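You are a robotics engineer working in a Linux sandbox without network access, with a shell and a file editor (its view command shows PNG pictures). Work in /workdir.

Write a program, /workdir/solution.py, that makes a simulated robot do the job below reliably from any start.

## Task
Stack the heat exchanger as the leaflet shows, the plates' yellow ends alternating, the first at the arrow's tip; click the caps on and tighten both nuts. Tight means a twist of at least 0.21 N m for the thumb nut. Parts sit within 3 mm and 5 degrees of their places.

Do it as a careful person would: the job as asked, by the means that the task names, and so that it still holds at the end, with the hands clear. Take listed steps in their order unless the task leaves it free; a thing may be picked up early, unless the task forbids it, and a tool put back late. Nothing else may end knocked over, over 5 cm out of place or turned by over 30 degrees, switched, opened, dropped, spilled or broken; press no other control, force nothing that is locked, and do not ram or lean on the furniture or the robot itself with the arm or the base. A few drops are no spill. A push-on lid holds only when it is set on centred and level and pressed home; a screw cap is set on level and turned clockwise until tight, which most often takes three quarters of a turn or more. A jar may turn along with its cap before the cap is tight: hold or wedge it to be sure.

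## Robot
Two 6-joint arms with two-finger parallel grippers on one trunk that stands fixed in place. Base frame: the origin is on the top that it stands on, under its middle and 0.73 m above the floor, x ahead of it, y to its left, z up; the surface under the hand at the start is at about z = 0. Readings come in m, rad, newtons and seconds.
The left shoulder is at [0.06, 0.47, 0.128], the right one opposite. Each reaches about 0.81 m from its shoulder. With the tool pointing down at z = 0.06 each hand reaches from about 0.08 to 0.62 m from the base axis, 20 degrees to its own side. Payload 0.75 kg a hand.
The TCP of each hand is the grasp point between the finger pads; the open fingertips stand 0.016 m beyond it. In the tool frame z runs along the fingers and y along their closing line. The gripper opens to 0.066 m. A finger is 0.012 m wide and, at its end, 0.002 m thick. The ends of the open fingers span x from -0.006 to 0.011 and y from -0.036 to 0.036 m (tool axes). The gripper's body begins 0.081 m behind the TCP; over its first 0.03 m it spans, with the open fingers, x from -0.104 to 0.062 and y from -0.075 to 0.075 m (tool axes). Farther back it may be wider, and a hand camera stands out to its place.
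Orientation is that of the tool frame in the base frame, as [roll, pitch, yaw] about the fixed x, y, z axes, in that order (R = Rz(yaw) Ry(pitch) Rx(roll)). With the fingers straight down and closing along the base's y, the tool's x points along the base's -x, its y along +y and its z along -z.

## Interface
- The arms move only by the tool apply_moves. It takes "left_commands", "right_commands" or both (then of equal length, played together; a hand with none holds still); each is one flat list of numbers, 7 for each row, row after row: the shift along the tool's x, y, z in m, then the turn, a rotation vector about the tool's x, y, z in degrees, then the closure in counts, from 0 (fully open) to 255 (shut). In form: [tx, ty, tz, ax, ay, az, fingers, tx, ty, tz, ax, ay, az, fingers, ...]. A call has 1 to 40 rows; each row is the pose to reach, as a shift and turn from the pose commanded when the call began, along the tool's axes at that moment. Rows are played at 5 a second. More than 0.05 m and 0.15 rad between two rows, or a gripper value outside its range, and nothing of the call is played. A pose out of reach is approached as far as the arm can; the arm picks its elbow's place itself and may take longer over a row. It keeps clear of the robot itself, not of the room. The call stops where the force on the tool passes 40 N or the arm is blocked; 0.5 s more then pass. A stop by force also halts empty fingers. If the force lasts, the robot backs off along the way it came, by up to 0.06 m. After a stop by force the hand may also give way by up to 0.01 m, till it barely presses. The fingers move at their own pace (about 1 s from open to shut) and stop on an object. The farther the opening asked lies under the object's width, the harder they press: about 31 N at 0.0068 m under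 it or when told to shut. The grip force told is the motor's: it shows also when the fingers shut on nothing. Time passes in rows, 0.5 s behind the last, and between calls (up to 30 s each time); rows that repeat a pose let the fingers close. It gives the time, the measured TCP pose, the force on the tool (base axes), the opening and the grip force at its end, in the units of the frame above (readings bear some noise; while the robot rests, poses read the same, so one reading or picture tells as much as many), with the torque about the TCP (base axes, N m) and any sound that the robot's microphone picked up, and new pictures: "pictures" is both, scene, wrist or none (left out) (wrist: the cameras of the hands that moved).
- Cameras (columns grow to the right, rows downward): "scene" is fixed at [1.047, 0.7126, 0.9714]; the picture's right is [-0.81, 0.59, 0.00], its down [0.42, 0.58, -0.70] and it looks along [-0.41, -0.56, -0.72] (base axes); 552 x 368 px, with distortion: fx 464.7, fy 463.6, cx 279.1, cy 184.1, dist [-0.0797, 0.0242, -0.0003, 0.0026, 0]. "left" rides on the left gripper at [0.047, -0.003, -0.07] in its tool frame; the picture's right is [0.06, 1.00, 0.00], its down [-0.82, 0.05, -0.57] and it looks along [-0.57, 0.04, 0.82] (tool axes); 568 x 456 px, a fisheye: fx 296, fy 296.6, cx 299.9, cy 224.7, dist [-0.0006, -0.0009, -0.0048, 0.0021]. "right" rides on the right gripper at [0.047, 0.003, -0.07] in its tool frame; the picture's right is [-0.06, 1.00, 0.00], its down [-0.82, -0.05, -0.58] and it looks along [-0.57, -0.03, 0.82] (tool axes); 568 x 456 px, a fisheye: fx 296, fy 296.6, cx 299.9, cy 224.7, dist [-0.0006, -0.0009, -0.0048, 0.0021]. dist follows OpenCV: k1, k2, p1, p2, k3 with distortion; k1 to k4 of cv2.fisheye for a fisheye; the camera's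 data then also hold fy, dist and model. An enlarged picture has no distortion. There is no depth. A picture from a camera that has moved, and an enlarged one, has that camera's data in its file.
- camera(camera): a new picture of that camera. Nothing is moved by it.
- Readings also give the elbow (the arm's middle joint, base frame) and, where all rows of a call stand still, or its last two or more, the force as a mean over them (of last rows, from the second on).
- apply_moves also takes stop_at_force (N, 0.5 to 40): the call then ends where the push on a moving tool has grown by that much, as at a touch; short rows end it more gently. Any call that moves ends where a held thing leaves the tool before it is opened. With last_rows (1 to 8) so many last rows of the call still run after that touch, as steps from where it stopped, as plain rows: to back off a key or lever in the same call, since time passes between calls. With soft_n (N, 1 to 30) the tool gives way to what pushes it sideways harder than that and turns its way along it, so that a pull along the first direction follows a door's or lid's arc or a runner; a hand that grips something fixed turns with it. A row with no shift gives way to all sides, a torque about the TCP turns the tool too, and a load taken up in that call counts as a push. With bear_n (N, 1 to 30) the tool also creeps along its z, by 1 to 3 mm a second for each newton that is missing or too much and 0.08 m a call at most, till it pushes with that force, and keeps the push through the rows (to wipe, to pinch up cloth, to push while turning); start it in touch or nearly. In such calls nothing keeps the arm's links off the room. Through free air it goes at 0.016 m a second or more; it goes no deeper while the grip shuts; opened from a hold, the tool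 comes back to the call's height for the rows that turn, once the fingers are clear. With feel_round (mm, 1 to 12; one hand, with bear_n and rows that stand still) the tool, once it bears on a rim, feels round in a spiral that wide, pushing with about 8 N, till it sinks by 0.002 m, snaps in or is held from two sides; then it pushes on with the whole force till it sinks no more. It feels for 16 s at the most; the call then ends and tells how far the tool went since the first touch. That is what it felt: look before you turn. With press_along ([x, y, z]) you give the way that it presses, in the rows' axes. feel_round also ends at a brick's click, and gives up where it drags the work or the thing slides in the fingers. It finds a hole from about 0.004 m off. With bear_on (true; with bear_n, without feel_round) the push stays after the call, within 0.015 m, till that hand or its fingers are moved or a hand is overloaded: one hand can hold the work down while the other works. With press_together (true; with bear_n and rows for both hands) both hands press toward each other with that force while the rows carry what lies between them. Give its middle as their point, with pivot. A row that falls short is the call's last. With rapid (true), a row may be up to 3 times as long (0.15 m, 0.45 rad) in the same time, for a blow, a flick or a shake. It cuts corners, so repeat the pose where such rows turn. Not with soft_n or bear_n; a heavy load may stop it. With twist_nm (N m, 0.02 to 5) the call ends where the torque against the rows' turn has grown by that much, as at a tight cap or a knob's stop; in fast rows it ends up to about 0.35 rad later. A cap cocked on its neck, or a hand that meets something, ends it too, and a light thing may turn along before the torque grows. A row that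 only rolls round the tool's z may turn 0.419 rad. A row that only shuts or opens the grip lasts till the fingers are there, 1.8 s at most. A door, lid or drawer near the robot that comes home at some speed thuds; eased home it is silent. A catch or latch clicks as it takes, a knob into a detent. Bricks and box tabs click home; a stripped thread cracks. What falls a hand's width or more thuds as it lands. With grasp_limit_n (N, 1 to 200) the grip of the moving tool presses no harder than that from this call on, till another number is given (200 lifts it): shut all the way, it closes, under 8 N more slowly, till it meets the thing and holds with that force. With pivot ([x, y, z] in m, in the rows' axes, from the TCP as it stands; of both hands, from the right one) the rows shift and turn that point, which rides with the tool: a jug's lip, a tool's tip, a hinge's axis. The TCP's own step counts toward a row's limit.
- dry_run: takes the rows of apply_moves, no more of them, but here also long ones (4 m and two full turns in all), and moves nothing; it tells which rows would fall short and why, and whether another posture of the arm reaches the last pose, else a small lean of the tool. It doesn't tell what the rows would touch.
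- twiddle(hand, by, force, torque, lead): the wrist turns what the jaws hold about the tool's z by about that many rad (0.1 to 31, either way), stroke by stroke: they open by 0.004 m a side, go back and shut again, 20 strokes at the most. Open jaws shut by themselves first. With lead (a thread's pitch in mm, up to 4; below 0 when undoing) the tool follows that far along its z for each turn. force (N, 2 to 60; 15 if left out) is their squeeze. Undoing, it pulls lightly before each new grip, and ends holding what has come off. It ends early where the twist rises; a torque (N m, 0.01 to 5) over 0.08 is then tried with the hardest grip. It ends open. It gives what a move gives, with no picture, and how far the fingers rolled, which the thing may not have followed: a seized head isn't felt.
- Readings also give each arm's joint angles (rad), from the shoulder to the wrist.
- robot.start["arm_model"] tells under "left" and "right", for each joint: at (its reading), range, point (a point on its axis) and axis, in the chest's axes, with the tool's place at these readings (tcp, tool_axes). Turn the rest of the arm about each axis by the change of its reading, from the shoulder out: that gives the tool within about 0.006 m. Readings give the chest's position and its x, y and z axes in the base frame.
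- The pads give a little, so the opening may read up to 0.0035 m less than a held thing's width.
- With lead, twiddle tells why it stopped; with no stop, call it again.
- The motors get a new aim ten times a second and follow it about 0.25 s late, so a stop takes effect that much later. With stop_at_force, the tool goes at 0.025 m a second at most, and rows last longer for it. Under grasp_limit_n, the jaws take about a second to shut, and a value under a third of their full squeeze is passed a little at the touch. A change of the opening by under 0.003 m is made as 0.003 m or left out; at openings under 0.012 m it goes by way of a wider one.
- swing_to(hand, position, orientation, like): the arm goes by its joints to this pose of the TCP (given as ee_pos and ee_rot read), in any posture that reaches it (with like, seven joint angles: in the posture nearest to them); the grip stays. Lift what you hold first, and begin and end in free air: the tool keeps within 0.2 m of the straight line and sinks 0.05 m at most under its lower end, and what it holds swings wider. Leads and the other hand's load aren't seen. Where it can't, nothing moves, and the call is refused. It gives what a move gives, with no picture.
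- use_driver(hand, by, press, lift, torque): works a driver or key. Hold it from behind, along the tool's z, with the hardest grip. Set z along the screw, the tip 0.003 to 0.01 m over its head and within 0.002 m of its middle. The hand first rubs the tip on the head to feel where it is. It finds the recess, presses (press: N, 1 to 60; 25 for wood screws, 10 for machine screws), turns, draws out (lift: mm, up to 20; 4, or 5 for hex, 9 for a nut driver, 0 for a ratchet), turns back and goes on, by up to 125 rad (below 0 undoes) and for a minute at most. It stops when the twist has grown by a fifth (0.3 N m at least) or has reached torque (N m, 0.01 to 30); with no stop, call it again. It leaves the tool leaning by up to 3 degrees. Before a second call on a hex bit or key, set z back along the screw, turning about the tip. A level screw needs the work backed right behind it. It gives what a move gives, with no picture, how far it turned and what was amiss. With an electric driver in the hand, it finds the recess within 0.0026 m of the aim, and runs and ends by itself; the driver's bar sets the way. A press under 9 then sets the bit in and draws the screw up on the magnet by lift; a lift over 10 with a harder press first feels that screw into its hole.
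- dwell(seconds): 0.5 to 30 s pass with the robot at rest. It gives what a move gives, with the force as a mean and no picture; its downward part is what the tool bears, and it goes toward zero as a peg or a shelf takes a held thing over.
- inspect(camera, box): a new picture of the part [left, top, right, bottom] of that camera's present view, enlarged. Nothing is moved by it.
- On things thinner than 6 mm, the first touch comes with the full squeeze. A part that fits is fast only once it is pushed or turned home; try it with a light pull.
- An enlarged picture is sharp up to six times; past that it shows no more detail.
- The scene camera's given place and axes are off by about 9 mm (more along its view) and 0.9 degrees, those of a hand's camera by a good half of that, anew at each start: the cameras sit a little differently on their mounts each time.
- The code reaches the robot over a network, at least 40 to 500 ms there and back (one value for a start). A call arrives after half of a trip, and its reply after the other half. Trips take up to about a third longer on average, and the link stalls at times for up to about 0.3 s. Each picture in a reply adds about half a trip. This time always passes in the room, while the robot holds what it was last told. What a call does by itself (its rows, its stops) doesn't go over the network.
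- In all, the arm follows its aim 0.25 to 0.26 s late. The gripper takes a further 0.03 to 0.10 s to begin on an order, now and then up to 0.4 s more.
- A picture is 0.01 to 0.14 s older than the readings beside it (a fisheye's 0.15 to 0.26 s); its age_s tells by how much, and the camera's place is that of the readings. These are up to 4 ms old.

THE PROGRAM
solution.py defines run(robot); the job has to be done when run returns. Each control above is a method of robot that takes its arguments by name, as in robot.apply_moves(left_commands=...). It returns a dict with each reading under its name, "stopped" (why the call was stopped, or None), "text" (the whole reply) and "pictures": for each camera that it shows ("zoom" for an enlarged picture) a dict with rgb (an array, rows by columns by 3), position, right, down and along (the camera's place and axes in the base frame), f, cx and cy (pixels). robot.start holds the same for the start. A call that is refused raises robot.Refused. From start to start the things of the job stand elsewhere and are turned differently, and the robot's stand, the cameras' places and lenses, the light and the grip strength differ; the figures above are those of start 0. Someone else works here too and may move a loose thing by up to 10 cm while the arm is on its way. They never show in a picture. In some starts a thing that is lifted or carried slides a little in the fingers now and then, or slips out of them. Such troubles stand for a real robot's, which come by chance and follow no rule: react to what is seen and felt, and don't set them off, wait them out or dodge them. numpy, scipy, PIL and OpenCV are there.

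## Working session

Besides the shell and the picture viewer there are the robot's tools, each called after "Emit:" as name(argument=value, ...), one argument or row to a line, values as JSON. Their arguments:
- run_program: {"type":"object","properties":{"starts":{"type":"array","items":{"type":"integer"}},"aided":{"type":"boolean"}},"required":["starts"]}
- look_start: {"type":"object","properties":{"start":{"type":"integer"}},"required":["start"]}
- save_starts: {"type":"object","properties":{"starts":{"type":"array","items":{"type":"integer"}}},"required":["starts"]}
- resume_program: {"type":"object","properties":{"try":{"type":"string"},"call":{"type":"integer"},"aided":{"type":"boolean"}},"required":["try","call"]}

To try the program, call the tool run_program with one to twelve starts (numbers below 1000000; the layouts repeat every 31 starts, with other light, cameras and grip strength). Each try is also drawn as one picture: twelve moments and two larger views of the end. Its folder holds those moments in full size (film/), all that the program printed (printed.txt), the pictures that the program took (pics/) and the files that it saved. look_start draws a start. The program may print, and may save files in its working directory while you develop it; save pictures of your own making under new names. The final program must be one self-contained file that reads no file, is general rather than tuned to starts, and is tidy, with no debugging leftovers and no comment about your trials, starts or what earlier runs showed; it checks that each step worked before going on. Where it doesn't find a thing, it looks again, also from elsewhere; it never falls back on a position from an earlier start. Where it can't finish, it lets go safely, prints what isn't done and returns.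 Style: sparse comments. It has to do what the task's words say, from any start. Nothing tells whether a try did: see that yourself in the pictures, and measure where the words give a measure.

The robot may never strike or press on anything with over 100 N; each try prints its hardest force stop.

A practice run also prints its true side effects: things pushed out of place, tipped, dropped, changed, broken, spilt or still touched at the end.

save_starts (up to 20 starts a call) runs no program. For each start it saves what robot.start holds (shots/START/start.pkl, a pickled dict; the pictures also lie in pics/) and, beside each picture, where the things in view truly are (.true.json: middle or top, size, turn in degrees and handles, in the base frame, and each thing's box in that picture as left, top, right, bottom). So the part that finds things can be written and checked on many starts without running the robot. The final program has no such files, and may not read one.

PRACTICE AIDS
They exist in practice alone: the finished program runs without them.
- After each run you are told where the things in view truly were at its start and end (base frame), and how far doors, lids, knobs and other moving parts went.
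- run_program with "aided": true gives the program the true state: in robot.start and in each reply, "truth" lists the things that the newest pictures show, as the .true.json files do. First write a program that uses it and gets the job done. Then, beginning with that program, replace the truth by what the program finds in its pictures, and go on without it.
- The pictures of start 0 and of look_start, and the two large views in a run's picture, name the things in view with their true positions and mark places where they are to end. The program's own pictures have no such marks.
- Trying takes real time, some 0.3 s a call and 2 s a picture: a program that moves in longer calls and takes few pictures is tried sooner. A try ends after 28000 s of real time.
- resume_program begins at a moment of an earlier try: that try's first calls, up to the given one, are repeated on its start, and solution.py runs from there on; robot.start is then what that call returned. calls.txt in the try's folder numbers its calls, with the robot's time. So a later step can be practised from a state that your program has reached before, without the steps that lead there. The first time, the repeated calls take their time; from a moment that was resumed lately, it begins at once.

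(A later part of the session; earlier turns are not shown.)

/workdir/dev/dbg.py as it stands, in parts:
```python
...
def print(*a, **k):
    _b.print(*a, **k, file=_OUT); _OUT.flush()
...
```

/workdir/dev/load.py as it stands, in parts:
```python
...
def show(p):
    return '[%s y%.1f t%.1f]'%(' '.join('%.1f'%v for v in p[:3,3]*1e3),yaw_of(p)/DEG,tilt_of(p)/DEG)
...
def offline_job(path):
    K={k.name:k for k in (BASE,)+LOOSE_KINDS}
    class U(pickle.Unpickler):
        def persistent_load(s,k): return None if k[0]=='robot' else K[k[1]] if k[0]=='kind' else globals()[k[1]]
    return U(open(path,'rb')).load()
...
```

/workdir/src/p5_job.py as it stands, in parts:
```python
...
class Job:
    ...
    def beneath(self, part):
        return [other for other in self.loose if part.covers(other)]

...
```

```bash
cd /workdir && cat > /tmp/a.py <<'E'
import sys
sys.path.insert(0,'dev')
from load import *
for f in ['55_done','275_done','292_cleared','345_cleared','441_cleared']:
    j=offline_job('runs/041_start141/state_%s.pkl'%f);print(f,len(j.fitted))
    for i,p in enumerate(j.loose):
        if not p.kind.round: print('  ',i,p.kind.name,show(p.pose),p.seen,'covers',[j.loose.index(o) for o in j.beneath(p)])
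E
python3 /tmp/a.py; sed -n 1,36p runs/041_start141/out.txt; sed -n 215,260p runs/041_start141/out.txt
```

```text
55_done 0
   0 plate [420.2 265.5 23.7 y-1.1 t0.0] 7 covers []
   1 plate [410.7 -304.6 23.2 y179.2 t0.0] 7 covers []
   2 plate [418.7 182.4 23.7 y178.9 t0.0] 6 covers []
   3 plate [409.5 -387.5 23.4 y-0.9 t0.0] 6 covers []
   4 plate [421.8 348.9 24.0 y178.9 t0.0] 5 covers []
   5 plate [411.8 -221.4 23.7 y-0.8 t0.0] 5 covers []
   6 plate [423.4 432.1 23.7 y179.0 t0.0] 3 covers []
   7 plate [413.2 -138.1 23.6 y-0.7 t0.0] 3 covers []
   8 plate [578.8 -80.9 23.4 y-91.0 t0.0] 1 covers []
   9 cover [583.5 118.6 28.7 y89.0 t0.0] 3 covers []
275_done 6
   0 plate [410.7 -304.6 23.2 y179.2 t0.0] 7 covers []
   1 plate [409.5 -387.5 23.4 y-0.9 t0.0] 6 covers []
   2 plate [423.4 432.1 23.7 y179.0 t0.0] 3 covers []
   3 cover [583.5 118.6 28.7 y89.0 t0.0] 3 covers []
292_cleared 6
   0 plate [410.7 -304.6 23.2 y179.2 t0.0] 7 covers []
   1 plate [423.4 432.1 23.7 y179.0 t0.0] 3 covers []
   2 cover [583.5 118.6 28.7 y89.0 t0.0] 3 covers []
345_cleared 6
   0 plate [410.7 -304.0 23.2 y179.1 t1.0] 12 covers []
   1 plate [423.6 431.6 24.3 y179.0 t0.1] 7 covers []
   2 cover [583.2 119.0 28.1 y88.6 t1.1] 5 covers []
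441_cleared 7
   0 plate [410.5 -304.4 23.6 y179.1 t0.7] 21 covers []
   1 plate [423.2 431.9 24.3 y178.9 t0.0] 10 covers []
   2 cover [583.5 119.2 28.5 y88.7 t1.1] 7 covers []
   fingers [-1.8 -0.9  4.1 -3.   9.   3.2] 0.90
   fingers [-2.3  1.9 -1.7 -0.2 11.3  2.6] 0.84
   calibration left [ -8.3   7.7 -10.5 -20.9 -31.   28.9  -3.4 -14.5  -0.6   3.    1.    0.7  -4.1  -3.4  -0.5  -4.3]
   calibration right [  2.2   9.3  -4.7 -58.7  36.7  17.3   4.  -22.6  -0.1   3.6  -1.1  -3.7   0.2 -11.1  -8.4  -3.3]
   50 views, 10 landmarks, misfit 0.18 0.75 mat 0.0106
   stock plate [420.2 265.5 23.7 y-1.1 t0.0] x7
   stock plate [410.7 -304.6 23.2 y179.2 t0.0] x7
   stock plate [418.7 182.4 23.7 y178.9 t0.0] x6
   stock plate [409.5 -387.5 23.4 y-0.9 t0.0] x6
   stock plate [421.8 348.9 24.0 y178.9 t0.0] x5
   stock plate [411.8 -221.4 23.7 y-0.8 t0.0] x5
   stock plate [423.4 432.1 23.7 y179.0 t0.0] x3
   stock plate [413.2 -138.1 23.6 y-0.7 t0.0] x3
   stock plate [578.8 -80.9 23.4 y-91.0 t0.0] x1
   stock plate [7, 7, 6, 6, 5, 5, 3, 3, 1]
   stock cover [583.5 118.6 28.7 y89.0 t0.0] x3
   stock cover [3]
   stock cap [557.1 315.4 28.2 y-0.0 t0.0] x9
   stock cap [556.3 260.1 28.2 y0.0 t0.0] x8
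   stock cap [618.0 314.3 28.2 y-0.0 t0.0] x7
   stock cap [619.1 370.0 28.2 y0.0 t0.0] x6
   stock cap [9, 8, 7, 6]
   stock sleeve [551.3 -275.5 36.1 y-0.0 t0.0] x7
   stock sleeve [552.3 -220.2 36.1 y-0.0 t0.0] x4
   stock sleeve [386.1 448.3 36.6 y-0.0 t0.0] x1
   stock sleeve [7, 4, 1]
   stock nut [610.7 -335.8 24.7 y0.0 t0.0] x6
   stock nut [549.0 -334.9 24.8 y0.0 t0.0] x6
   stock nut [6, 6]
   base [-0.2  0.3  0.  -2.1 -1.7  4.8] s0.88 v1.00
   base [-0.3 -0.   0.4 -0.5  0.8 -0.4] s0.89 v1.00
## state 55_done t=152.4
plate 0: left cost 35 [418.7 182.4 23.7 y178.9 t0.0] lean 8 open 66 t=152.4
   refresh plate [418.7 182.4 23.7 y178.9 t0.0] -> [418.1 182.6 23.7 y178.9 t0.1] s0.99 v1.00
   before grip [418.1 182.6 23.7 y178.9 t0.1] -> [417.8 182.7 23.4 y178.9 t0.2] s0.98 v1.00
   settle 0 [[0.7, 0.8, -0.5]]
DROP plate 6 row 18 at [424.3 -10.8 141.4 y93.8 t160.4]: [0.517, -0.058, 0.014] tilt 0
TROUBLE call 288 t=577 pic 82 step 6 right at [424.3 -10.8 141.4 y93.8 t160.4]: let fall
## state 288_trouble t=577.3
## state 292_cleared t=582.9
   placed [   0.5    0.4   -3.3   -1.7   -2.9 3136.4] 0.99
   refresh plate [410.7 -304.6 23.2 y179.2 t0.0] -> [410.8 -304.5 22.6 y179.3 t0.9] s0.91 v1.00
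   refresh sleeve [551.3 -275.5 36.1 y-0.0 t0.0] -> [551.0 -275.4 35.5 y-0.0 t0.4] s1.00 v1.00
   refresh sleeve [553.2 -220.8 34.2 y0.0 t0.2] -> [552.9 -219.5 34.0 y0.0 t0.1] s0.92 v0.82
   refresh nut [610.7 -335.8 24.7 y0.0 t0.0] -> [609.5 -335.5 24.7 y0.0 t0.0] s0.82 v1.00
   refresh nut [547.5 -336.0 24.9 y-0.0 t0.2] -> [548.7 -334.7 25.1 y-0.0 t0.2] s0.83 v1.00
   refresh plate [410.8 -304.5 22.6 y179.3 t0.9] -> [410.9 -304.4 22.9 y179.2 t1.9] s0.81 v1.00
   refresh sleeve [551.0 -275.4 35.5 y-0.0 t0.4] -> [552.3 -275.3 35.0 y-0.0 t0.7] s1.00 v1.00
   refresh sleeve [552.9 -219.5 34.0 y0.0 t0.1] -> [554.0 -219.3 33.7 y0.0 t0.3] s1.00 v1.00
   refresh nut [548.7 -334.7 25.1 y-0.0 t0.2] -> [548.9 -334.6 25.4 y-0.0 t0.4] s0.85 v1.00
   refresh plate [410.9 -304.4 22.9 y179.2 t1.9] -> [410.5 -304.4 23.8 y179.1 t0.8] s0.85 v1.00
   refresh sleeve [552.3 -275.3 35.0 y-0.0 t0.7] -> [551.4 -276.1 34.6 y-0.0 t0.5] s1.00 v1.00
   refresh sleeve [554.0 -219.3 33.7 y0.0 t0.3] -> [552.5 -220.6 33.6 y0.0 t0.3] s1.00 v1.00
   refresh nut [609.5 -335.5 24.7 y0.0 t0.0] -> [611.8 -335.3 24.9 y0.0 t0.2] s0.90 v1.00
   refresh nut [548.9 -334.6 25.4 y-0.0 t0.4] -> [550.5 -333.7 25.7 y-0.0 t0.4] s0.62 v1.00
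   refresh plate [410.5 -304.4 23.8 y179.1 t0.8] -> [410.6 -304.4 22.6 y179.2 t1.0] s0.82 v1.00
   refresh plate [410.6 -304.4 22.6 y179.2 t1.0] -> [410.7 -304.0 23.2 y179.1 t1.0] s0.82 v1.00
   refresh sleeve [551.4 -276.1 34.6 y-0.0 t0.5] -> [552.0 -274.9 34.3 y-0.0 t0.7] s1.00 v1.00
   refresh nut [611.8 -335.3 24.9 y0.0 t0.2] -> [610.6 -335.5 25.0 y0.0 t0.3] s0.83 v1.00
   refresh nut [550.5 -333.7 25.7 y-0.0 t0.4] -> [549.0 -334.4 25.9 y-0.0 t0.5] s0.86 v1.00
   new sleeve [447.4 -319.6 36.6 y0.0 t0.2] s0.73
   refresh plate [423.4 432.1 23.7 y179.0 t0.0] -> [423.6 432.3 23.8 y178.9 t1.2] s0.73 v1.00
   new sleeve [386.6 448.1 36.6 y0.0 t0.2] s0.76
   refresh plate [423.6 432.3 23.8 y178.9 t1.2] -> [423.7 432.3 23.8 y178.9 t0.6] s0.88 v1.00
   refresh cap [557.1 315.4 28.2 y-0.0 t0.0] -> [556.7 315.3 27.7 y0.0 t0.2] s0.91 v1.00
   refresh cap [556.6 261.2 27.1 y-0.0 t0.0] -> [556.7 259.6 26.5 y0.0 t0.2] s1.00 v1.00
   refresh cap [618.0 314.3 28.2 y-0.0 t0.0] -> [617.5 314.2 27.7 y0.0 t0.1] s0.92 v1.00
   refresh cover [583.5 118.6 28.7 y89.0 t0.0] -> [582.8 119.5 29.4 y89.0 t0.3] s0.96 v0.93
   refresh cap [556.7 315.3 27.7 y0.0 t0.2] -> [557.6 315.7 27.4 y0.0 t0.3] s0.91 v1.00
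   refresh cap [556.7 259.6 26.5 y0.0 t0.2] -> [557.3 259.9 26.1 y0.0 t0.3] s1.00 v1.00
   refresh cover [582.8 119.5 29.4 y89.0 t0.3] -> [583.2 119.0 28.1 y88.6 t1.1] s0.93 v0.89
   refresh cap [557.6 315.7 27.4 y0.0 t0.3] -> [557.0 316.7 27.0 y-0.0 t0.3] s0.91 v1.00
   refresh cap [557.3 259.9 26.1 y0.0 t0.3] -> [556.1 261.5 26.0 y0.0 t0.3] s0.89 v1.00
   refresh cap [617.5 314.2 27.7 y0.0 t0.1] -> [617.6 315.4 27.7 y0.0 t0.2] s0.93 v0.62
   refresh plate [423.7 432.3 23.8 y178.9 t0.6] -> [423.5 431.7 24.4 y178.9 t0.0] s0.68 v1.00
   refresh cap [557.0 316.7 27.0 y-0.0 t0.3] -> [557.7 315.5 26.7 y-0.0 t0.4] s0.94 v1.00
   refresh cap [556.1 261.5 26.0 y0.0 t0.3] -> [557.0 259.7 25.5 y0.0 t0.5] s1.00 v1.00
   refresh cap [617.6 315.4 27.7 y0.0 t0.2] -> [617.8 314.4 27.2 y0.0 t0.2] s0.95 v1.00
TROUBLE call 342 t=715 pic 107 step 6 left at [450.2 330.0 163.4 y-90.1 t170.0]: no plate is found lying free
## state 342_trouble t=715.1
   refresh plate [423.5 431.7 24.4 y178.9 t0.0] -> [423.6 431.6 24.3 y179.0 t0.1] s0.68 v1.00
   refresh cap [557.7 315.5 26.7 y-0.0 t0.4] -> [557.9 315.4 26.4 y-0.0 t0.5] s0.94 v1.00
```

```bash
cd /workdir && cat src/p1_geometry.py src/p4_calib.py
```

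```text
"""Assembles the plate heat exchanger: plates, cover, port caps, sleeves and thumb nuts.

The hand cameras find the parts and calibrate the arms. Poses are 4x4 matrices in the base
frame. A part's origin is the middle of its top; its x points to the yellow end or arrow tip.
"""
import contextlib
import itertools

import cv2
import numpy as np
from scipy.optimize import least_squares, linear_sum_assignment
from scipy.spatial import ConvexHull, cKDTree
from scipy.spatial.transform import Rotation

MM = 1e-3
DEG = np.pi / 180
X, Y, Z = np.eye(3)


# ---------------------------------------------------------------- geometry

def frame(rotation=np.eye(3), position=(0, 0, 0)):
    pose = np.eye(4)
    pose[:3, :3], pose[:3, 3] = rotation, position
    return pose


def shift(x=0.0, y=0.0, z=0.0):
    return frame(position=(x, y, z))


def turn(axis, angle):
    pose = np.eye(4)
    i, j = (axis + 1) % 3, (axis + 2) % 3
    pose[i, i] = pose[j, j] = np.cos(angle)
    pose[j, i] = np.sin(angle)
    pose[i, j] = -pose[j, i]
    return pose


def inverse(pose):
    return frame(pose[:3, :3].T, -pose[:3, :3].T @ pose[:3, 3])


def carry(pose, points):
    return np.asarray(points) @ pose[:3, :3].T + pose[:3, 3]


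def nudge(step):
    """Pose from a shift and a rotation vector."""
    return frame(cv2.Rodrigues(np.array(step[3:], float))[0], step[:3])


def difference(a, b):
    """Shift and rotation vector from pose a to pose b, in a's axes."""
    step = inverse(a) @ b
    return np.r_[step[:3, 3], Rotation.from_matrix(step[:3, :3]).as_rotvec()]


def wrap(angle):
    return (angle + np.pi) % (2 * np.pi) - np.pi


def yaw_of(pose):
    return np.arctan2(pose[1, 0], pose[0, 0])


def tilt_of(pose):
    return np.arccos(np.clip(pose[2, 2], -1, 1))


def level(position, yaw=0.0):
    return shift(*position) @ turn(2, yaw)


def raised(pose, height):
    return shift(z=height) @ pose


def apart(a, b):
    return np.linalg.norm(a[:2, 3] - b[:2, 3])


def groups(poses, radius):
    """Lists of the indices of poses that lie together."""
    left, found = list(range(len(poses))), []
    while left:
        near = max(([j for j in left if apart(poses[i], poses[j]) < radius] for i in left), key=len)
        found.append(near)
        left = [i for i in left if i not in near]
    return found


def consensus(poses):
    """The level pose in the middle of several sightings."""
    yaws = np.array([yaw_of(pose) for pose in poses])
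    yaw = yaws[np.abs(wrap(yaws[:, None] - yaws)).sum(1).argmin()]
    return level(np.median([pose[:3, 3] for pose in poses], axis=0), yaw)


def hand_pose(position, heading, lean=0.0, roll=0.0):
    """Fingers down, camera behind; lean tips the wrist toward the heading."""
    return level(position, heading) @ turn(1, lean) @ turn(0, roll) @ turn(1, np.pi)


class Solid:
    """Convex body given by its corners."""

    def __init__(self, corners):
        self.corners = np.array(corners, float)
        self.planes = np.unique(ConvexHull(self.corners).equations.round(7), axis=0)

    def cloud(self, pitch):
        """Points on its edges and diagonals, about a pitch apart."""
        points = np.vstack([self.corners] + [np.linspace(a, b, int(np.linalg.norm(b - a) / pitch) + 2)
                                             for a, b in itertools.combinations(self.corners, 2)])
        return points[np.unique((points / (0.7 * pitch)).round(), axis=0, return_index=True)[1]]

    def distance(self, points):
        return (points @ self.planes[:, :3].T + self.planes[:, 3]).max(-1)

    def hides(self, eye, points, margin):
        start = self.planes[:, :3] @ eye + self.planes[:, 3] - margin
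        rate = (points - eye) @ self.planes[:, :3].T
        with np.errstate(divide="ignore", invalid="ignore"):
            cross = -start / rate
        enter = np.where(rate < 0, cross, 0).max(-1)
        leave = np.where(rate >= 0, cross, 1).min(-1)
        return np.maximum(enter, 0) < np.minimum(leave, 1)


def block(xs, ys, zs):
    return Solid(np.array(list(itertools.product(xs, ys, zs))) * MM)


def drum(radius, low, high, centre=(0, 0, 0)):
    angles = np.arange(12) * np.pi / 6
    return Solid(np.add(centre, [(radius * np.cos(a), radius * np.sin(a), z) for a in angles for z in (low, high)]))


# The hand in tool axes. A finger's y counts from the inner face of its tip.
TIP_X, TIP_Z, TIP_HALF = 4 * MM, 16 * MM, 5 * MM
FINGER = Solid(np.array([(x, y, z) for xs, ys, z in (((-1, 9), (0, 2), 16), ((-13, 21), (2, 22), -30),
                                                     ((-25, 35), (3, 26), -52), ((-18, 26), (3, 26), -81))
                         for x in xs for y in ys]) * MM)
HAND_BODY = (block((-20, 26), (-75, 75), (-200, -81)), block((-106, 0), (-40, 40), (-150, -82)),
             block((20, 69), (-14, 14), (-92, -66)))
OPEN_GAP = 66 * MM


def finger_frames(gap):
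    return shift(y=-gap / 2) @ np.diag([1.0, -1, 1, 1]), shift(y=gap / 2)


def hand_clearance(tool, gap, points):
    """Least distance between the hand and a cloud of points."""
    local = carry(inverse(tool), points)
    local = local[np.abs(local).max(1) < 0.16]
    if not len(local):
        return 1.0
    folded = np.c_[local[:, 0], np.abs(local[:, 1]) - gap / 2, local[:, 2]]
    return min(solid.distance(cloud).min() for solid, cloud in
               [(FINGER, folded)] + [(body, local) for body in HAND_BODY])


def hand_cloud(gap):
    fingers = [carry(side, FINGER.cloud(15 * MM)) for side in finger_frames(gap)]
    return np.vstack(fingers + [body.cloud(25 * MM) for body in HAND_BODY])


def headroom(body, obstacles, berth):
    """How far one cloud of points lies above those of another that are within the berth sideways."""
    near = cKDTree(body[:, :2]).sparse_distance_matrix(cKDTree(obstacles[:, :2]), berth, output_type="ndarray")
    return (body[near["i"], 2] - obstacles[near["j"], 2]).min(initial=1.0)

# ---------------------------------------------------------------- calibration

def landmark_points(kind):
    corners = np.array([(x * kind.length / 3, y * kind.width / 2, 0) for x in (-1, 1) for y in (-1, 1)])
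    return np.vstack([corners, HOLES + ROD_HEIGHT * Z]) if kind is BASE else corners


def fingertip_pixels(pictures):
    """Corners of the open fingertips: they are what stays dark in all of the hand's pictures."""
    first = pictures[0]
    brightest = np.percentile([p.rgb for p in pictures], 75, axis=0).astype(np.uint8)
    picture = Picture({**first.data, "rgb": brightest}, np.eye(4), first.arm.given_mount, OPEN_GAP)
    spread = np.r_[np.full(3, 6 * MM), np.full(3, 0.7 * DEG)]
    starts = [shift(x, y) for x, y in itertools.product((0, -6 * MM, 6 * MM), repeat=2)]
    best = max((picture.fit(finger_outline, start, spread, 5 * MM, fingers=False) for start in starts),
               key=lambda sighting: sighting.score)
    print(f"   fingers {np.round(difference(np.eye(4), best.pose) * 1e3, 1)} {best.score:.2f}")  # DBG
    if best.score < 0.6:
        raise Trouble("the fingertips can't be made out")
    return picture.pixels(carry(best.pose, FINGERTIPS))


FINGERTIPS = np.array([(TIP_X + x * TIP_HALF, y * OPEN_GAP / 2, TIP_Z) for x in (-1, 1) for y in (-1, 1)])


def find_landmarks(views):
    """The parts seen more than once, and for each sighting the pixels of some of the part's points."""
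    landmarks, sightings = [], []
    for kind in (BASE, PLATE, COVER):
        seen = [(picture, local) for picture, other, local in views if other is kind and tilt_of(picture.pose @ local) < 10 * DEG]
        poses, points = [picture.pose @ local for picture, local in seen], landmark_points(kind)
        for group in groups(poses, 35 * MM):
            if len(group) < 2:
                continue
            place = consensus([poses[i] for i in group])
            for (picture, local), half_turn in itertools.product([seen[i] for i in group], (0, 1) if kind is COVER else (0,)):
                local = local @ turn(2, half_turn * np.pi)
                if abs(wrap(yaw_of(picture.pose @ local) - yaw_of(place))) < 15 * DEG:
                    sightings.append((picture, len(landmarks), points, picture.project(carry(local, points))))
            landmarks.append((kind, place))
    return landmarks, sightings


def calibrate(arms, views):
    """Fits the arms' unknowns so that each level part is seen at one place in all the views.

    A view is (picture, kind, the part's pose in the camera's frame). Gives the height of the mat.
    """
    landmarks, sightings = find_landmarks(views)
    pictures = list(dict.fromkeys(picture for picture, _, _ in views))
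    own = {arm: [p for p in pictures if p.arm is arm] for arm in arms}
    tips = {arm: fingertip_pixels(own[arm]) for arm in arms}
    size = len(CALIBRATION_SPREAD)

    def misfit(x):
        values = dict(zip(arms, x[:len(arms) * size].reshape(-1, size)))
        mat, moves = x[len(arms) * size], x[len(arms) * size + 1:].reshape(-1, 4)
        places = [level((*(place[:2, 3] + move[:2]), mat + kind.rest + move[2]), yaw_of(place) + move[3])
                  for (kind, place), move in zip(landmarks, moves)]
        mounts = {arm: arm.mount(values[arm]) for arm in arms}
        eyes = {p: inverse(p.arm.true_tool(p.angles, values[p.arm]) @ mounts[p.arm]) for p in pictures}
        errors = [(p.project(carry(eyes[p] @ places[i], points)) - pixels).ravel() for p, i, points, pixels in sightings]
        errors += [2 * (own[arm][0].project(carry(inverse(mounts[arm]), FINGERTIPS)) - tips[arm]).ravel() for arm in arms]
        errors += [0.5 * values[arm] / CALIBRATION_SPREAD for arm in arms]
        return np.concatenate(errors + [moves[:, 2] / (0.5 * MM)])

    guess = np.r_[np.concatenate([arm.calibration for arm in arms]), 0.01, np.zeros(4 * len(landmarks))]
    for loss in ("soft_l1", "cauchy"):
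        result = least_squares(misfit, guess, x_scale=0.01, loss=loss, max_nfev=25)
        guess = result.x
    for arm, values in zip(arms, guess[:len(arms) * size].reshape(-1, size)):
        arm.calibration = values
        print(f"   calibration {arm.side} {np.round(values * 1e3, 1)}")  # DBG
    print(f"   {len(views)} views, {len(landmarks)} landmarks, misfit {np.median(np.abs(result.fun)):.2f} {np.percentile(np.abs(result.fun), 95):.2f} mat {guess[len(arms) * size]:.4f}")  # DBG
    if np.percentile(np.abs(result.fun), 85) > 1.5:
        raise Trouble("the arms can't be calibrated")
    return guess[len(arms) * size]
```

```bash
cd /workdir && cat src/p2_vision.py
```

```text
# ---------------------------------------------------------------- the parts' shapes

PLATES = 9
HOLES = np.array([[70 * MM, 0, 0], [-70 * MM, 0, 0]])
PORTS = np.array([[x * 37 * MM, y * 14 * MM, 0] for x in (1, -1) for y in (1, -1)])
ROD_HEIGHT, ROD_RADIUS, THREAD_LENGTH = 89 * MM, 4 * MM, 20 * MM
NOZZLE_HEIGHT = 14 * MM

# Colour weights that fall across an edge, from inside to outside. ANY takes every contrast.
DARK, BLUE, YELLOW = (-0.3, -0.5, -0.2), (-0.7, 0, 0.7), (0.4, 0.3, -0.7)
RED, BRASS, ANY = (0.8, -0.5, -0.3), (0.7, 0.2, -0.6), (0, 0, 0)
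ROUGH, PLAIN, ENLARGED = range(3)


def marks(points, along, outward, colour, half):
    """Outline samples; half > 0 makes them the middle of a line of that half width."""
    columns = [np.broadcast_to(np.array(c, float), (len(points), 3)) for c in (points, along, outward, colour)]
    return np.hstack(columns + [np.full((len(points), 1), half)])


def stroke(a, b, colour, half=0.0, outward=None, pitch=2.5 * MM):
    a, b = np.array(a, float), np.array(b, float)
    length = np.linalg.norm(b - a)
    count = max(2, int(length / pitch))
    along = (b - a) / length
    points = a + (np.arange(count)[:, None] + 0.5) / count * (b - a)
    return marks(points, along, np.cross(along, Z) if outward is None else outward, colour, half)


def ring(centre, radius, colour, half=0.0, count=24):
    angles = np.arange(count) * 2 * np.pi / count
    outward = np.c_[np.cos(angles), np.sin(angles), np.zeros(count)]
    return marks(centre + radius * outward, np.cross(Z, outward), outward, colour, half)


def facing(outline, eye):
    return ((eye - outline[:, :3]) * outline[:, 6:9]).sum(1) > 0


def flanks(centre, radius, low, high, eye, colour, pitch=1.5 * MM):
    """The two silhouette lines of an upright cylinder."""
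    toward = (eye - centre)[:2]
    if np.linalg.norm(toward) < 1.6 * radius:
        return np.empty((0, 13))
    lines = []
    for side in (-1, 1):
        angle = np.arctan2(toward[1], toward[0]) + side * np.arccos(radius / np.linalg.norm(toward))
        outward = np.array([np.cos(angle), np.sin(angle), 0])
        foot = centre + radius * outward
        lines.append(stroke(foot + low * Z, foot + high * Z, colour, outward=outward, pitch=pitch))
    return np.vstack(lines)


def behind_posts(points, eye, centres, radius, height):
    """Which points are hidden by upright cylinders that stand on z = 0."""
    sight = eye - points
    reach = np.clip((height - points[:, 2]) / np.maximum(sight[:, 2], 1e-6), 0, 1)
    hidden = np.zeros(len(points), bool)
    for centre in centres:
        offset = (centre - points)[:, :2]
        share = np.clip((offset * sight[:, :2]).sum(1) / (sight[:, :2] ** 2).sum(1), 0, reach)
        hidden |= np.linalg.norm(offset - share[:, None] * sight[:, :2], axis=1) < radius
    return hidden


def slab_outline(length, width, height, eye, bevel=0.0):
    corners = np.array([(1, -1, 0), (1, 1, 0), (-1, 1, 0), (-1, -1, 0)]) * (length / 2, width / 2, 0)
    outline = np.vstack([stroke(corners[i - 1], corners[i], BLUE, pitch=3 * MM) for i in range(4)])
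    outline[:, 2] = np.where(facing(outline, eye), bevel - height, -bevel)
    return outline


def plate_print():
    gasket, chevrons = [], []
    for s in (-1, 1):
        gasket += [stroke(np.array([s * 53.9, -22, 0]) * MM, np.array([s * 53.9, 22, 0]) * MM, DARK, 1.25 * MM),
                   stroke(np.array([-51, s * 24.7, 0]) * MM, np.array([51, s * 24.7, 0]) * MM, DARK, 1.25 * MM)]
        chevrons += [stroke(np.array([x - 1.9, s * 3, 0]) * MM, np.array([x - 11.4, s * 18, 0]) * MM, DARK, MM)
                     for x in np.arange(6) * 7.5 - 11.7]
    return np.vstack(gasket + [ring(port, 7.75 * MM, DARK, MM) for port in PORTS]), np.vstack(chevrons)


GASKET, CHEVRONS = plate_print()


def plate_outline(eye, detail):
    return GASKET if detail == ROUGH else np.vstack([GASKET, CHEVRONS])


def base_outline(eye, detail):
    arrow = np.array([(40, 0, 0), (9.6, 16, 0), (9.6, 5.8, 0), (-40, 5.8, 0),
                      (-40, -5.8, 0), (9.6, -5.8, 0), (9.6, -16, 0)]) * MM
    rim = slab_outline(176 * MM, 64 * MM, 14 * MM, eye, 0.5 * MM)
    flat = np.vstack([stroke(arrow[i - 1], arrow[i], YELLOW, pitch=1.5 * MM) for i in range(7)]
                     + [rim if detail == ROUGH else rim[~facing(rim, eye)]])
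    outline = [flat[~behind_posts(flat[:, :3], eye, HOLES, 5 * MM, ROD_HEIGHT)]]
    for hole in HOLES[:0 if detail == ROUGH else 2]:
        tip = ring(hole + ROD_HEIGHT * Z, 3 * MM, ANY)
        outline += [flanks(hole, ROD_RADIUS, 5 * MM, ROD_HEIGHT - 3 * MM, eye, ANY, 3 * MM), tip]
    return np.vstack(outline)


def cover_outline(eye, detail):
    flat = np.vstack([slab_outline(160 * MM, 54 * MM, 10 * MM, eye)] + [ring(hole, 4.75 * MM, DARK) for hole in HOLES])
    flat = flat[~behind_posts(flat[:, :3], eye, PORTS, 8.5 * MM, NOZZLE_HEIGHT)]
    rims = [ring(port + NOZZLE_HEIGHT * Z, 5 * MM, DARK) for port in PORTS]
    return np.vstack([flat] + rims)


def drum_outline(radius, height, bevel, colour, eye):
    """Silhouette of an upright cylinder whose top is at z = 0."""
    top = ring(-bevel * Z, radius, colour, count=48)
    foot = ring(-height * Z, radius, colour, count=48)
    return np.vstack([top[~facing(top, eye)], foot[facing(foot, eye)],
                      flanks(np.zeros(3), radius, MM - height, -bevel - MM, eye, colour)])


def cap_outline(eye, detail):
    return drum_outline(11 * MM, 18 * MM, 1.3 * MM, RED, eye)


def sleeve_outline(eye, detail):
    if detail < ENLARGED:
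        return drum_outline(9 * MM, 26 * MM, 0.3 * MM, DARK, eye)
    return np.vstack([drum_outline(9 * MM, 25.5 * MM, 0.5 * MM, ANY, eye), ring(np.zeros(3), 5.6 * MM, ANY, count=36)])


def nut_outline(eye, detail):
    return np.vstack([ring(np.zeros(3), 14.4 * MM, BRASS, count=48), ring(np.zeros(3), 4.4 * MM, DARK, count=24)])


def finger_outline(eye, detail):
    far, near = np.array([TIP_X - TIP_HALF, 0, TIP_Z]), np.array([TIP_X + TIP_HALF, 0, TIP_Z])
    back = near + 2 * MM * Y
    edges = np.vstack([stroke(far, near, DARK, outward=-Y, pitch=0.4 * MM),
                       stroke(far, far + np.array([-5, 0.9, -20]) * MM, DARK, outward=-Y, pitch=MM),
                       stroke(back, back + np.array([5, 8.4, -20]) * MM, DARK, outward=X, pitch=MM)])
    pair = [edges.copy(), edges.copy()]
    for outline, side in zip(pair, finger_frames(OPEN_GAP)):
        outline[:, :3] = carry(side, outline[:, :3])
        outline[:, [4, 7]] *= side[1, 1]
    return np.vstack(pair)


def ramp(value, low, high):
    return np.clip((value - low) / (high - low), 0, 1)


def likeness(kind, rgb):
    """How well each pixel of a view from above suits the kind of part."""
    r, g, b = np.moveaxis(rgb.astype(np.float32) + 4, -1, 0)
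    grey = (r + g + b) / 3
    if kind in ("plate", "sleeve"):
        width = 13 if kind == "plate" else 25
        darkness = 1 - grey / cv2.morphologyEx(grey, cv2.MORPH_CLOSE, np.ones((width, width), np.uint8))
        return ramp(darkness, 0.05, 0.5) if kind == "plate" else ramp(darkness, 0.2, 0.45) * ramp(r / b, 2.2, 1.6)
    if kind == "cap":
        return ramp(r / g, 1.3, 1.7) * ramp((g - b) / (r - b + 1e-3), 0.4, 0.25)
    if kind == "nut":
        return ramp(r / b, 1.8, 2.8) * ramp((g - b) / (r - b + 1e-3), 0.25, 0.4)
    return ramp(b / r, 1.1, 1.5)


class Kind:
    def __init__(self, name, outline, size, rest, depth, least_score, posts=()):
        self.name, self.outline, self.least_score = name, outline, least_score
        self.length, self.width, self.height = np.array(size) * MM
        self.rest = rest * MM  # height of its top over the mat, as laid out
        self.depth = depth * MM  # how far under its top the fingertips go
        self.round = self.length == self.width
        self.holes = (np.zeros((1, 3)) if self.round else HOLES) - self.height * Z
        x, y = size[0] / 2, size[1] / 2
        self.solid = drum(x * MM, -self.height, 0) if self.round else block((-x, x), (-y, y), (-size[2], 0))
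        self.cloud = np.vstack([self.solid.cloud(5 * MM)] + [post.cloud(4 * MM) for post in posts])

    def stencil(self, x, y):
        """Where the part's likeness is high, and where it is low."""
        if self.round:
            radius = np.hypot(x, y) - self.width / 2
            return radius < 0, (radius > 6 * MM) & (radius < 16 * MM)
        edge = np.maximum(np.abs(x) - self.length / 2, np.abs(y) - self.width / 2)
        if self.name != "plate":
            return edge < -3 * MM, (edge > 3 * MM) & (edge < 12 * MM)
        port = np.hypot(np.abs(x) - PORTS[0, 0], np.abs(y) - PORTS[0, 1])
        gasket = np.abs(np.maximum(np.abs(x) - 53.9 * MM, np.abs(y) - 24.7 * MM))
        return (port < 8 * MM) | (gasket < 1.2 * MM), (edge < 0) & (port > 11 * MM) & (gasket > 4 * MM) & (np.abs(x) > 28 * MM)


RODS = [drum(ROD_RADIUS, 0, ROD_HEIGHT, hole) for hole in HOLES]
BASE = Kind("base", base_outline, (176, 64, 14), 14, 0, 0.6, RODS)
PLATE = Kind("plate", plate_outline, (160, 54, 4), 13, 11.5, 0.62)
COVER = Kind("cover", cover_outline, (160, 54, 10), 19, 16, 0.6, [drum(7.5 * MM, 0, NOZZLE_HEIGHT, port) for port in PORTS])
CAP = Kind("cap", cap_outline, (22, 22, 18), 18, 13, 0.7)
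SLEEVE = Kind("sleeve", sleeve_outline, (18, 18, 26), 26, 15, 0.7)
NUT = Kind("nut", nut_outline, (29.5, 29.5, 14), 14, 12.5, 0.6)


# ---------------------------------------------------------------- vision

class Sighting:
    def __init__(self, pose, score, share):
        self.pose = pose
        self.score = score  # share of the visible outline that was matched
        self.share = share  # share of the outline that was visible


class Picture:
    """A hand camera's picture, plain or enlarged, with the tool and camera poses it was taken from."""

    def __init__(self, data, tool, mount, gap):
        self.data, self.tool, self.pose, self.gap = data, tool, tool @ mount, gap
        self.rgb = np.ascontiguousarray(data["rgb"])
        self.smooth = cv2.GaussianBlur(self.rgb.astype(np.float32), (0, 0), 0.7)
        self.focal = np.array([data["f"], data.get("fy", data["f"])])
        self.centre = np.array([data["cx"], data["cy"]])
        self.fisheye = data.get("model") == "fisheye"
        self.screens = []  # solids in the way, each with its pose

    def project(self, local):
        if not self.fisheye:
            return local[..., :2] / np.maximum(local[..., 2:], 1e-4) * self.focal + self.centre
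        radius = np.linalg.norm(local[..., :2], axis=-1, keepdims=True) + 1e-12
        angle = np.arctan2(radius, local[..., 2:])
        bent = angle * np.polyval([*self.data["dist"][::-1], 1], angle ** 2)
        return local[..., :2] * bent / radius * self.focal + self.centre

    def pixels(self, points):
        return self.project(carry(inverse(self.pose), points))

    def shows(self, points, border=4, fingers=True):
        pixels = self.pixels(points)
        seen = ((pixels > border) & (pixels < np.array(self.rgb.shape[1::-1]) - 1 - border)).all(-1)
        if self.fisheye:
            seen &= np.linalg.norm((pixels - self.centre) / self.focal, axis=-1) < 1.05
        for solid, pose in self.screens + [(FINGER, self.tool @ side) for side in finger_frames(self.gap) if fingers]:
            seen &= ~solid.hides(carry(inverse(pose), self.pose[:3, 3]), carry(inverse(pose), points), 0.8 * MM)
        return seen

    def sample(self, pixels):
        pixels = pixels.astype(np.float32)
        return cv2.remap(self.smooth, pixels[..., 0], pixels[..., 1], cv2.INTER_CUBIC)

    def match(self, outline, pose, reach):
        """Looks for each mark along its normal. Gives where it is, the normal and whether it was found."""
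        points = outline[:, :3]
        pixels, along, out = (self.pixels(carry(pose, points + 1e-4 * d)) for d in (0, outline[:, 3:6], outline[:, 6:9]))
        normal = (along - pixels)[:, ::-1] * (-1, 1)
        normal /= np.linalg.norm(normal, axis=1, keepdims=True) + 1e-12
        scale = ((out - pixels) * normal).sum(1) * 1e4
        normal *= np.where(scale < 0, -1, 1)[:, None]
        is_line = outline[:, 12] > 0
        half = np.where(is_line, np.maximum(np.abs(scale) * outline[:, 12], 0.9), 0)
        steps = np.linspace(-reach, reach, 2 * int(2 * reach) + 1)

        def fall(offset):
            spots = pixels[:, None] + (steps + offset[:, None])[..., None] * normal[:, None]
            change = self.sample(spots - 0.8 * normal[:, None]) - self.sample(spots + 0.8 * normal[:, None])
            weighted = (change * outline[:, None, 9:12]).sum(-1)
            return np.where(outline[:, 9:12].any(1)[:, None], weighted, np.linalg.norm(change, axis=-1) / 2)

        response = fall(half)
        if is_line.any():
            rise = -fall(-half)
            both = np.minimum((response + rise) / 2, 3 * np.minimum(response, rise))
            response = np.where(is_line[:, None], both, response)
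        best = np.clip((response * np.exp(-0.5 * (steps / reach) ** 2)).argmax(1), 1, len(steps) - 2)
        before, peak, after = (response[np.arange(len(best)), best + k] for k in (-1, 0, 1))
        fine = np.clip(0.5 * (before - after) / np.minimum(before - 2 * peak + after, -1e-6), -1, 1)
        offset = steps[best] + fine * (steps[1] - steps[0])
        return pixels + offset[:, None] * normal, normal, peak > 5

    def fit(self, shape, guess, spread, reach, fingers=True):
        """Moves the guess until the shape's outline lies on the picture's edges."""
        pose = guess
        per_metre = self.focal[0] / np.linalg.norm(guess[:3, 3] - self.pose[:3, 3])
        close = max(0.8, 0.25 * MM * per_metre)
        for share in (1, 0.8, 0.55, 0.35, 0.2, 0, 0):
            window = max(share * reach * per_metre, 2.2 * close)
            detail = ROUGH if share > 0.5 and reach > 2.5 * MM else PLAIN if self.fisheye else ENLARGED
            whole = shape(carry(inverse(pose), self.pose[:3, 3]), detail)
            outline = whole[self.shows(carry(pose, whole[:, :3]), fingers=fingers)]
            if len(outline) < 16:
                return Sighting(guess, 0.0, 0.0)
            targets, normals, found = self.match(outline, pose, window)

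            def misfit(candidate):
                return ((self.pixels(carry(candidate, outline[:, :3])) - targets) * normals).sum(1)

            slope = np.array([misfit(pose @ nudge(1e-5 * e)) - misfit(pose) for e in np.eye(6)]).T * 1e5
            error, drift, step = misfit(pose), difference(guess, pose), np.zeros(6)
            for _ in range(5):
                weight = found / (1 + ((error + slope @ step) / (0.25 * window)) ** 2) / (1.5 * close) ** 2
                step = -np.linalg.solve((slope.T * weight) @ slope + np.diag(spread ** -2.0),
                                        (slope.T * weight) @ error + drift / spread ** 2)
            pose = pose @ nudge(step)
        return Sighting(pose, np.mean(found & (np.abs(misfit(pose)) < close)), len(outline) / len(whole))

    def candidates(self, kind, height, pixel=2 * MM, extent=0.26):
        """Rough poses of things that look like the kind, from a view from above at that height."""
        axis = np.arange(-extent, extent, pixel)
        middle = self.pose[:3, 3] + self.pose[:3, 2] * 0.1
        grid = np.stack(np.broadcast_arrays(middle[0] + axis, middle[1] + axis[:, None], height), -1)
        seen = self.shows(grid)
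        if seen.sum() < 100:
            return []
        view = np.clip(self.sample(self.pixels(grid)), 0, 255)
        view[~seen] = np.median(view[seen], axis=0)
        fitness = cv2.GaussianBlur(likeness(kind.name, view) * seen, (0, 0), 0.8).astype(np.float32)
        count = int((kind.length / 2 + 18 * MM) / pixel)
        x, y = np.meshgrid(*[np.arange(-count, count + 1) * pixel] * 2)
        yaws = np.arange(0, 180, 180 if kind.round else 4) * DEG
        scores = []
        for yaw in yaws:
            high, low = kind.stencil(x * np.cos(yaw) + y * np.sin(yaw), y * np.cos(yaw) - x * np.sin(yaw))
            kernel = (high / high.sum() - low / low.sum()).astype(np.float32)
            scores.append(cv2.filter2D(fitness, -1, kernel, borderType=cv2.BORDER_CONSTANT))
        best, which = np.max(scores, axis=0), np.argmax(scores, axis=0)
        poses = []
        while len(poses) < 7 and best.max() > (0.25 if kind is PLATE else 0.35):
            row, column = np.unravel_index(best.argmax(), best.shape)
            poses.append(level(grid[row, column], yaws[which[row, column]]))
            cv2.circle(best, (int(column), int(row)), int(0.8 * kind.width / pixel), 0, -1)
        return poses

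    def best_fit(self, kind, starts, spread):
        """The best sighting of the part from these starting poses, or None."""
        best, least_score = None, kind.least_score if self.fisheye else 0.5
        for start, reach in [(starts[0], 2 * MM)] + [(start, 6 * MM) for start in starts]:
            sighting = self.fit(kind.outline, start, spread, reach)
            if sighting.score > 0.25:
                sighting = self.fit(kind.outline, sighting.pose, spread, 2 * MM)
            if sighting.share > 0.35 and sighting.score > (best.score + 0.02 if best else least_score):
                if kind is not PLATE or self.yellow_lead(sighting.pose) > -0.1:
                    best = sighting
            if best and best.score > 0.88:
                break
        return best

    def locate(self, kind, guess):
        """The part near the guess, or None."""
        if kind.round:
            return self.best_fit(kind, [guess], np.r_[6 * MM, 6 * MM, 0.7 * MM, np.full(3, 0.5 * DEG)])
        starts = [guess] if kind is COVER else [guess, guess @ turn(2, np.pi)]
        return self.best_fit(kind, starts, np.r_[np.full(3, 15 * MM), np.full(3, 5 * DEG)])

    def yellow_lead(self, pose):
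        """How much more yellow a plate's x end is than its other end; 0 if one is hidden."""
        spots = carry(pose, [[(end * x * MM, y * MM, 0) for x in (62, 68, 74) for y in (-20, -14, 14, 20)] for end in (1, -1)])
        seen = self.shows(spots)
        if not seen.any(1).all():
            return 0.0
        colours = self.sample(self.pixels(spots))
        yellowness = 1 - colours[..., 2] / (colours[..., :2].mean(-1) + 1)
        return np.median(yellowness[0, seen[0]]) - np.median(yellowness[1, seen[1]])

    def detect(self, kind, mat):
        height = mat + kind.rest - (kind.height / 2 if kind.round else 0)
        found = []
        for guess in self.candidates(kind, height):
            guess[2, 3] = mat + kind.rest
            sighting = self.locate(kind, guess)
            if sighting and sighting.share > 0.45 and all(apart(sighting.pose, other.pose) > 0.6 * kind.width for other in found):
                found.append(sighting)
        return found
```

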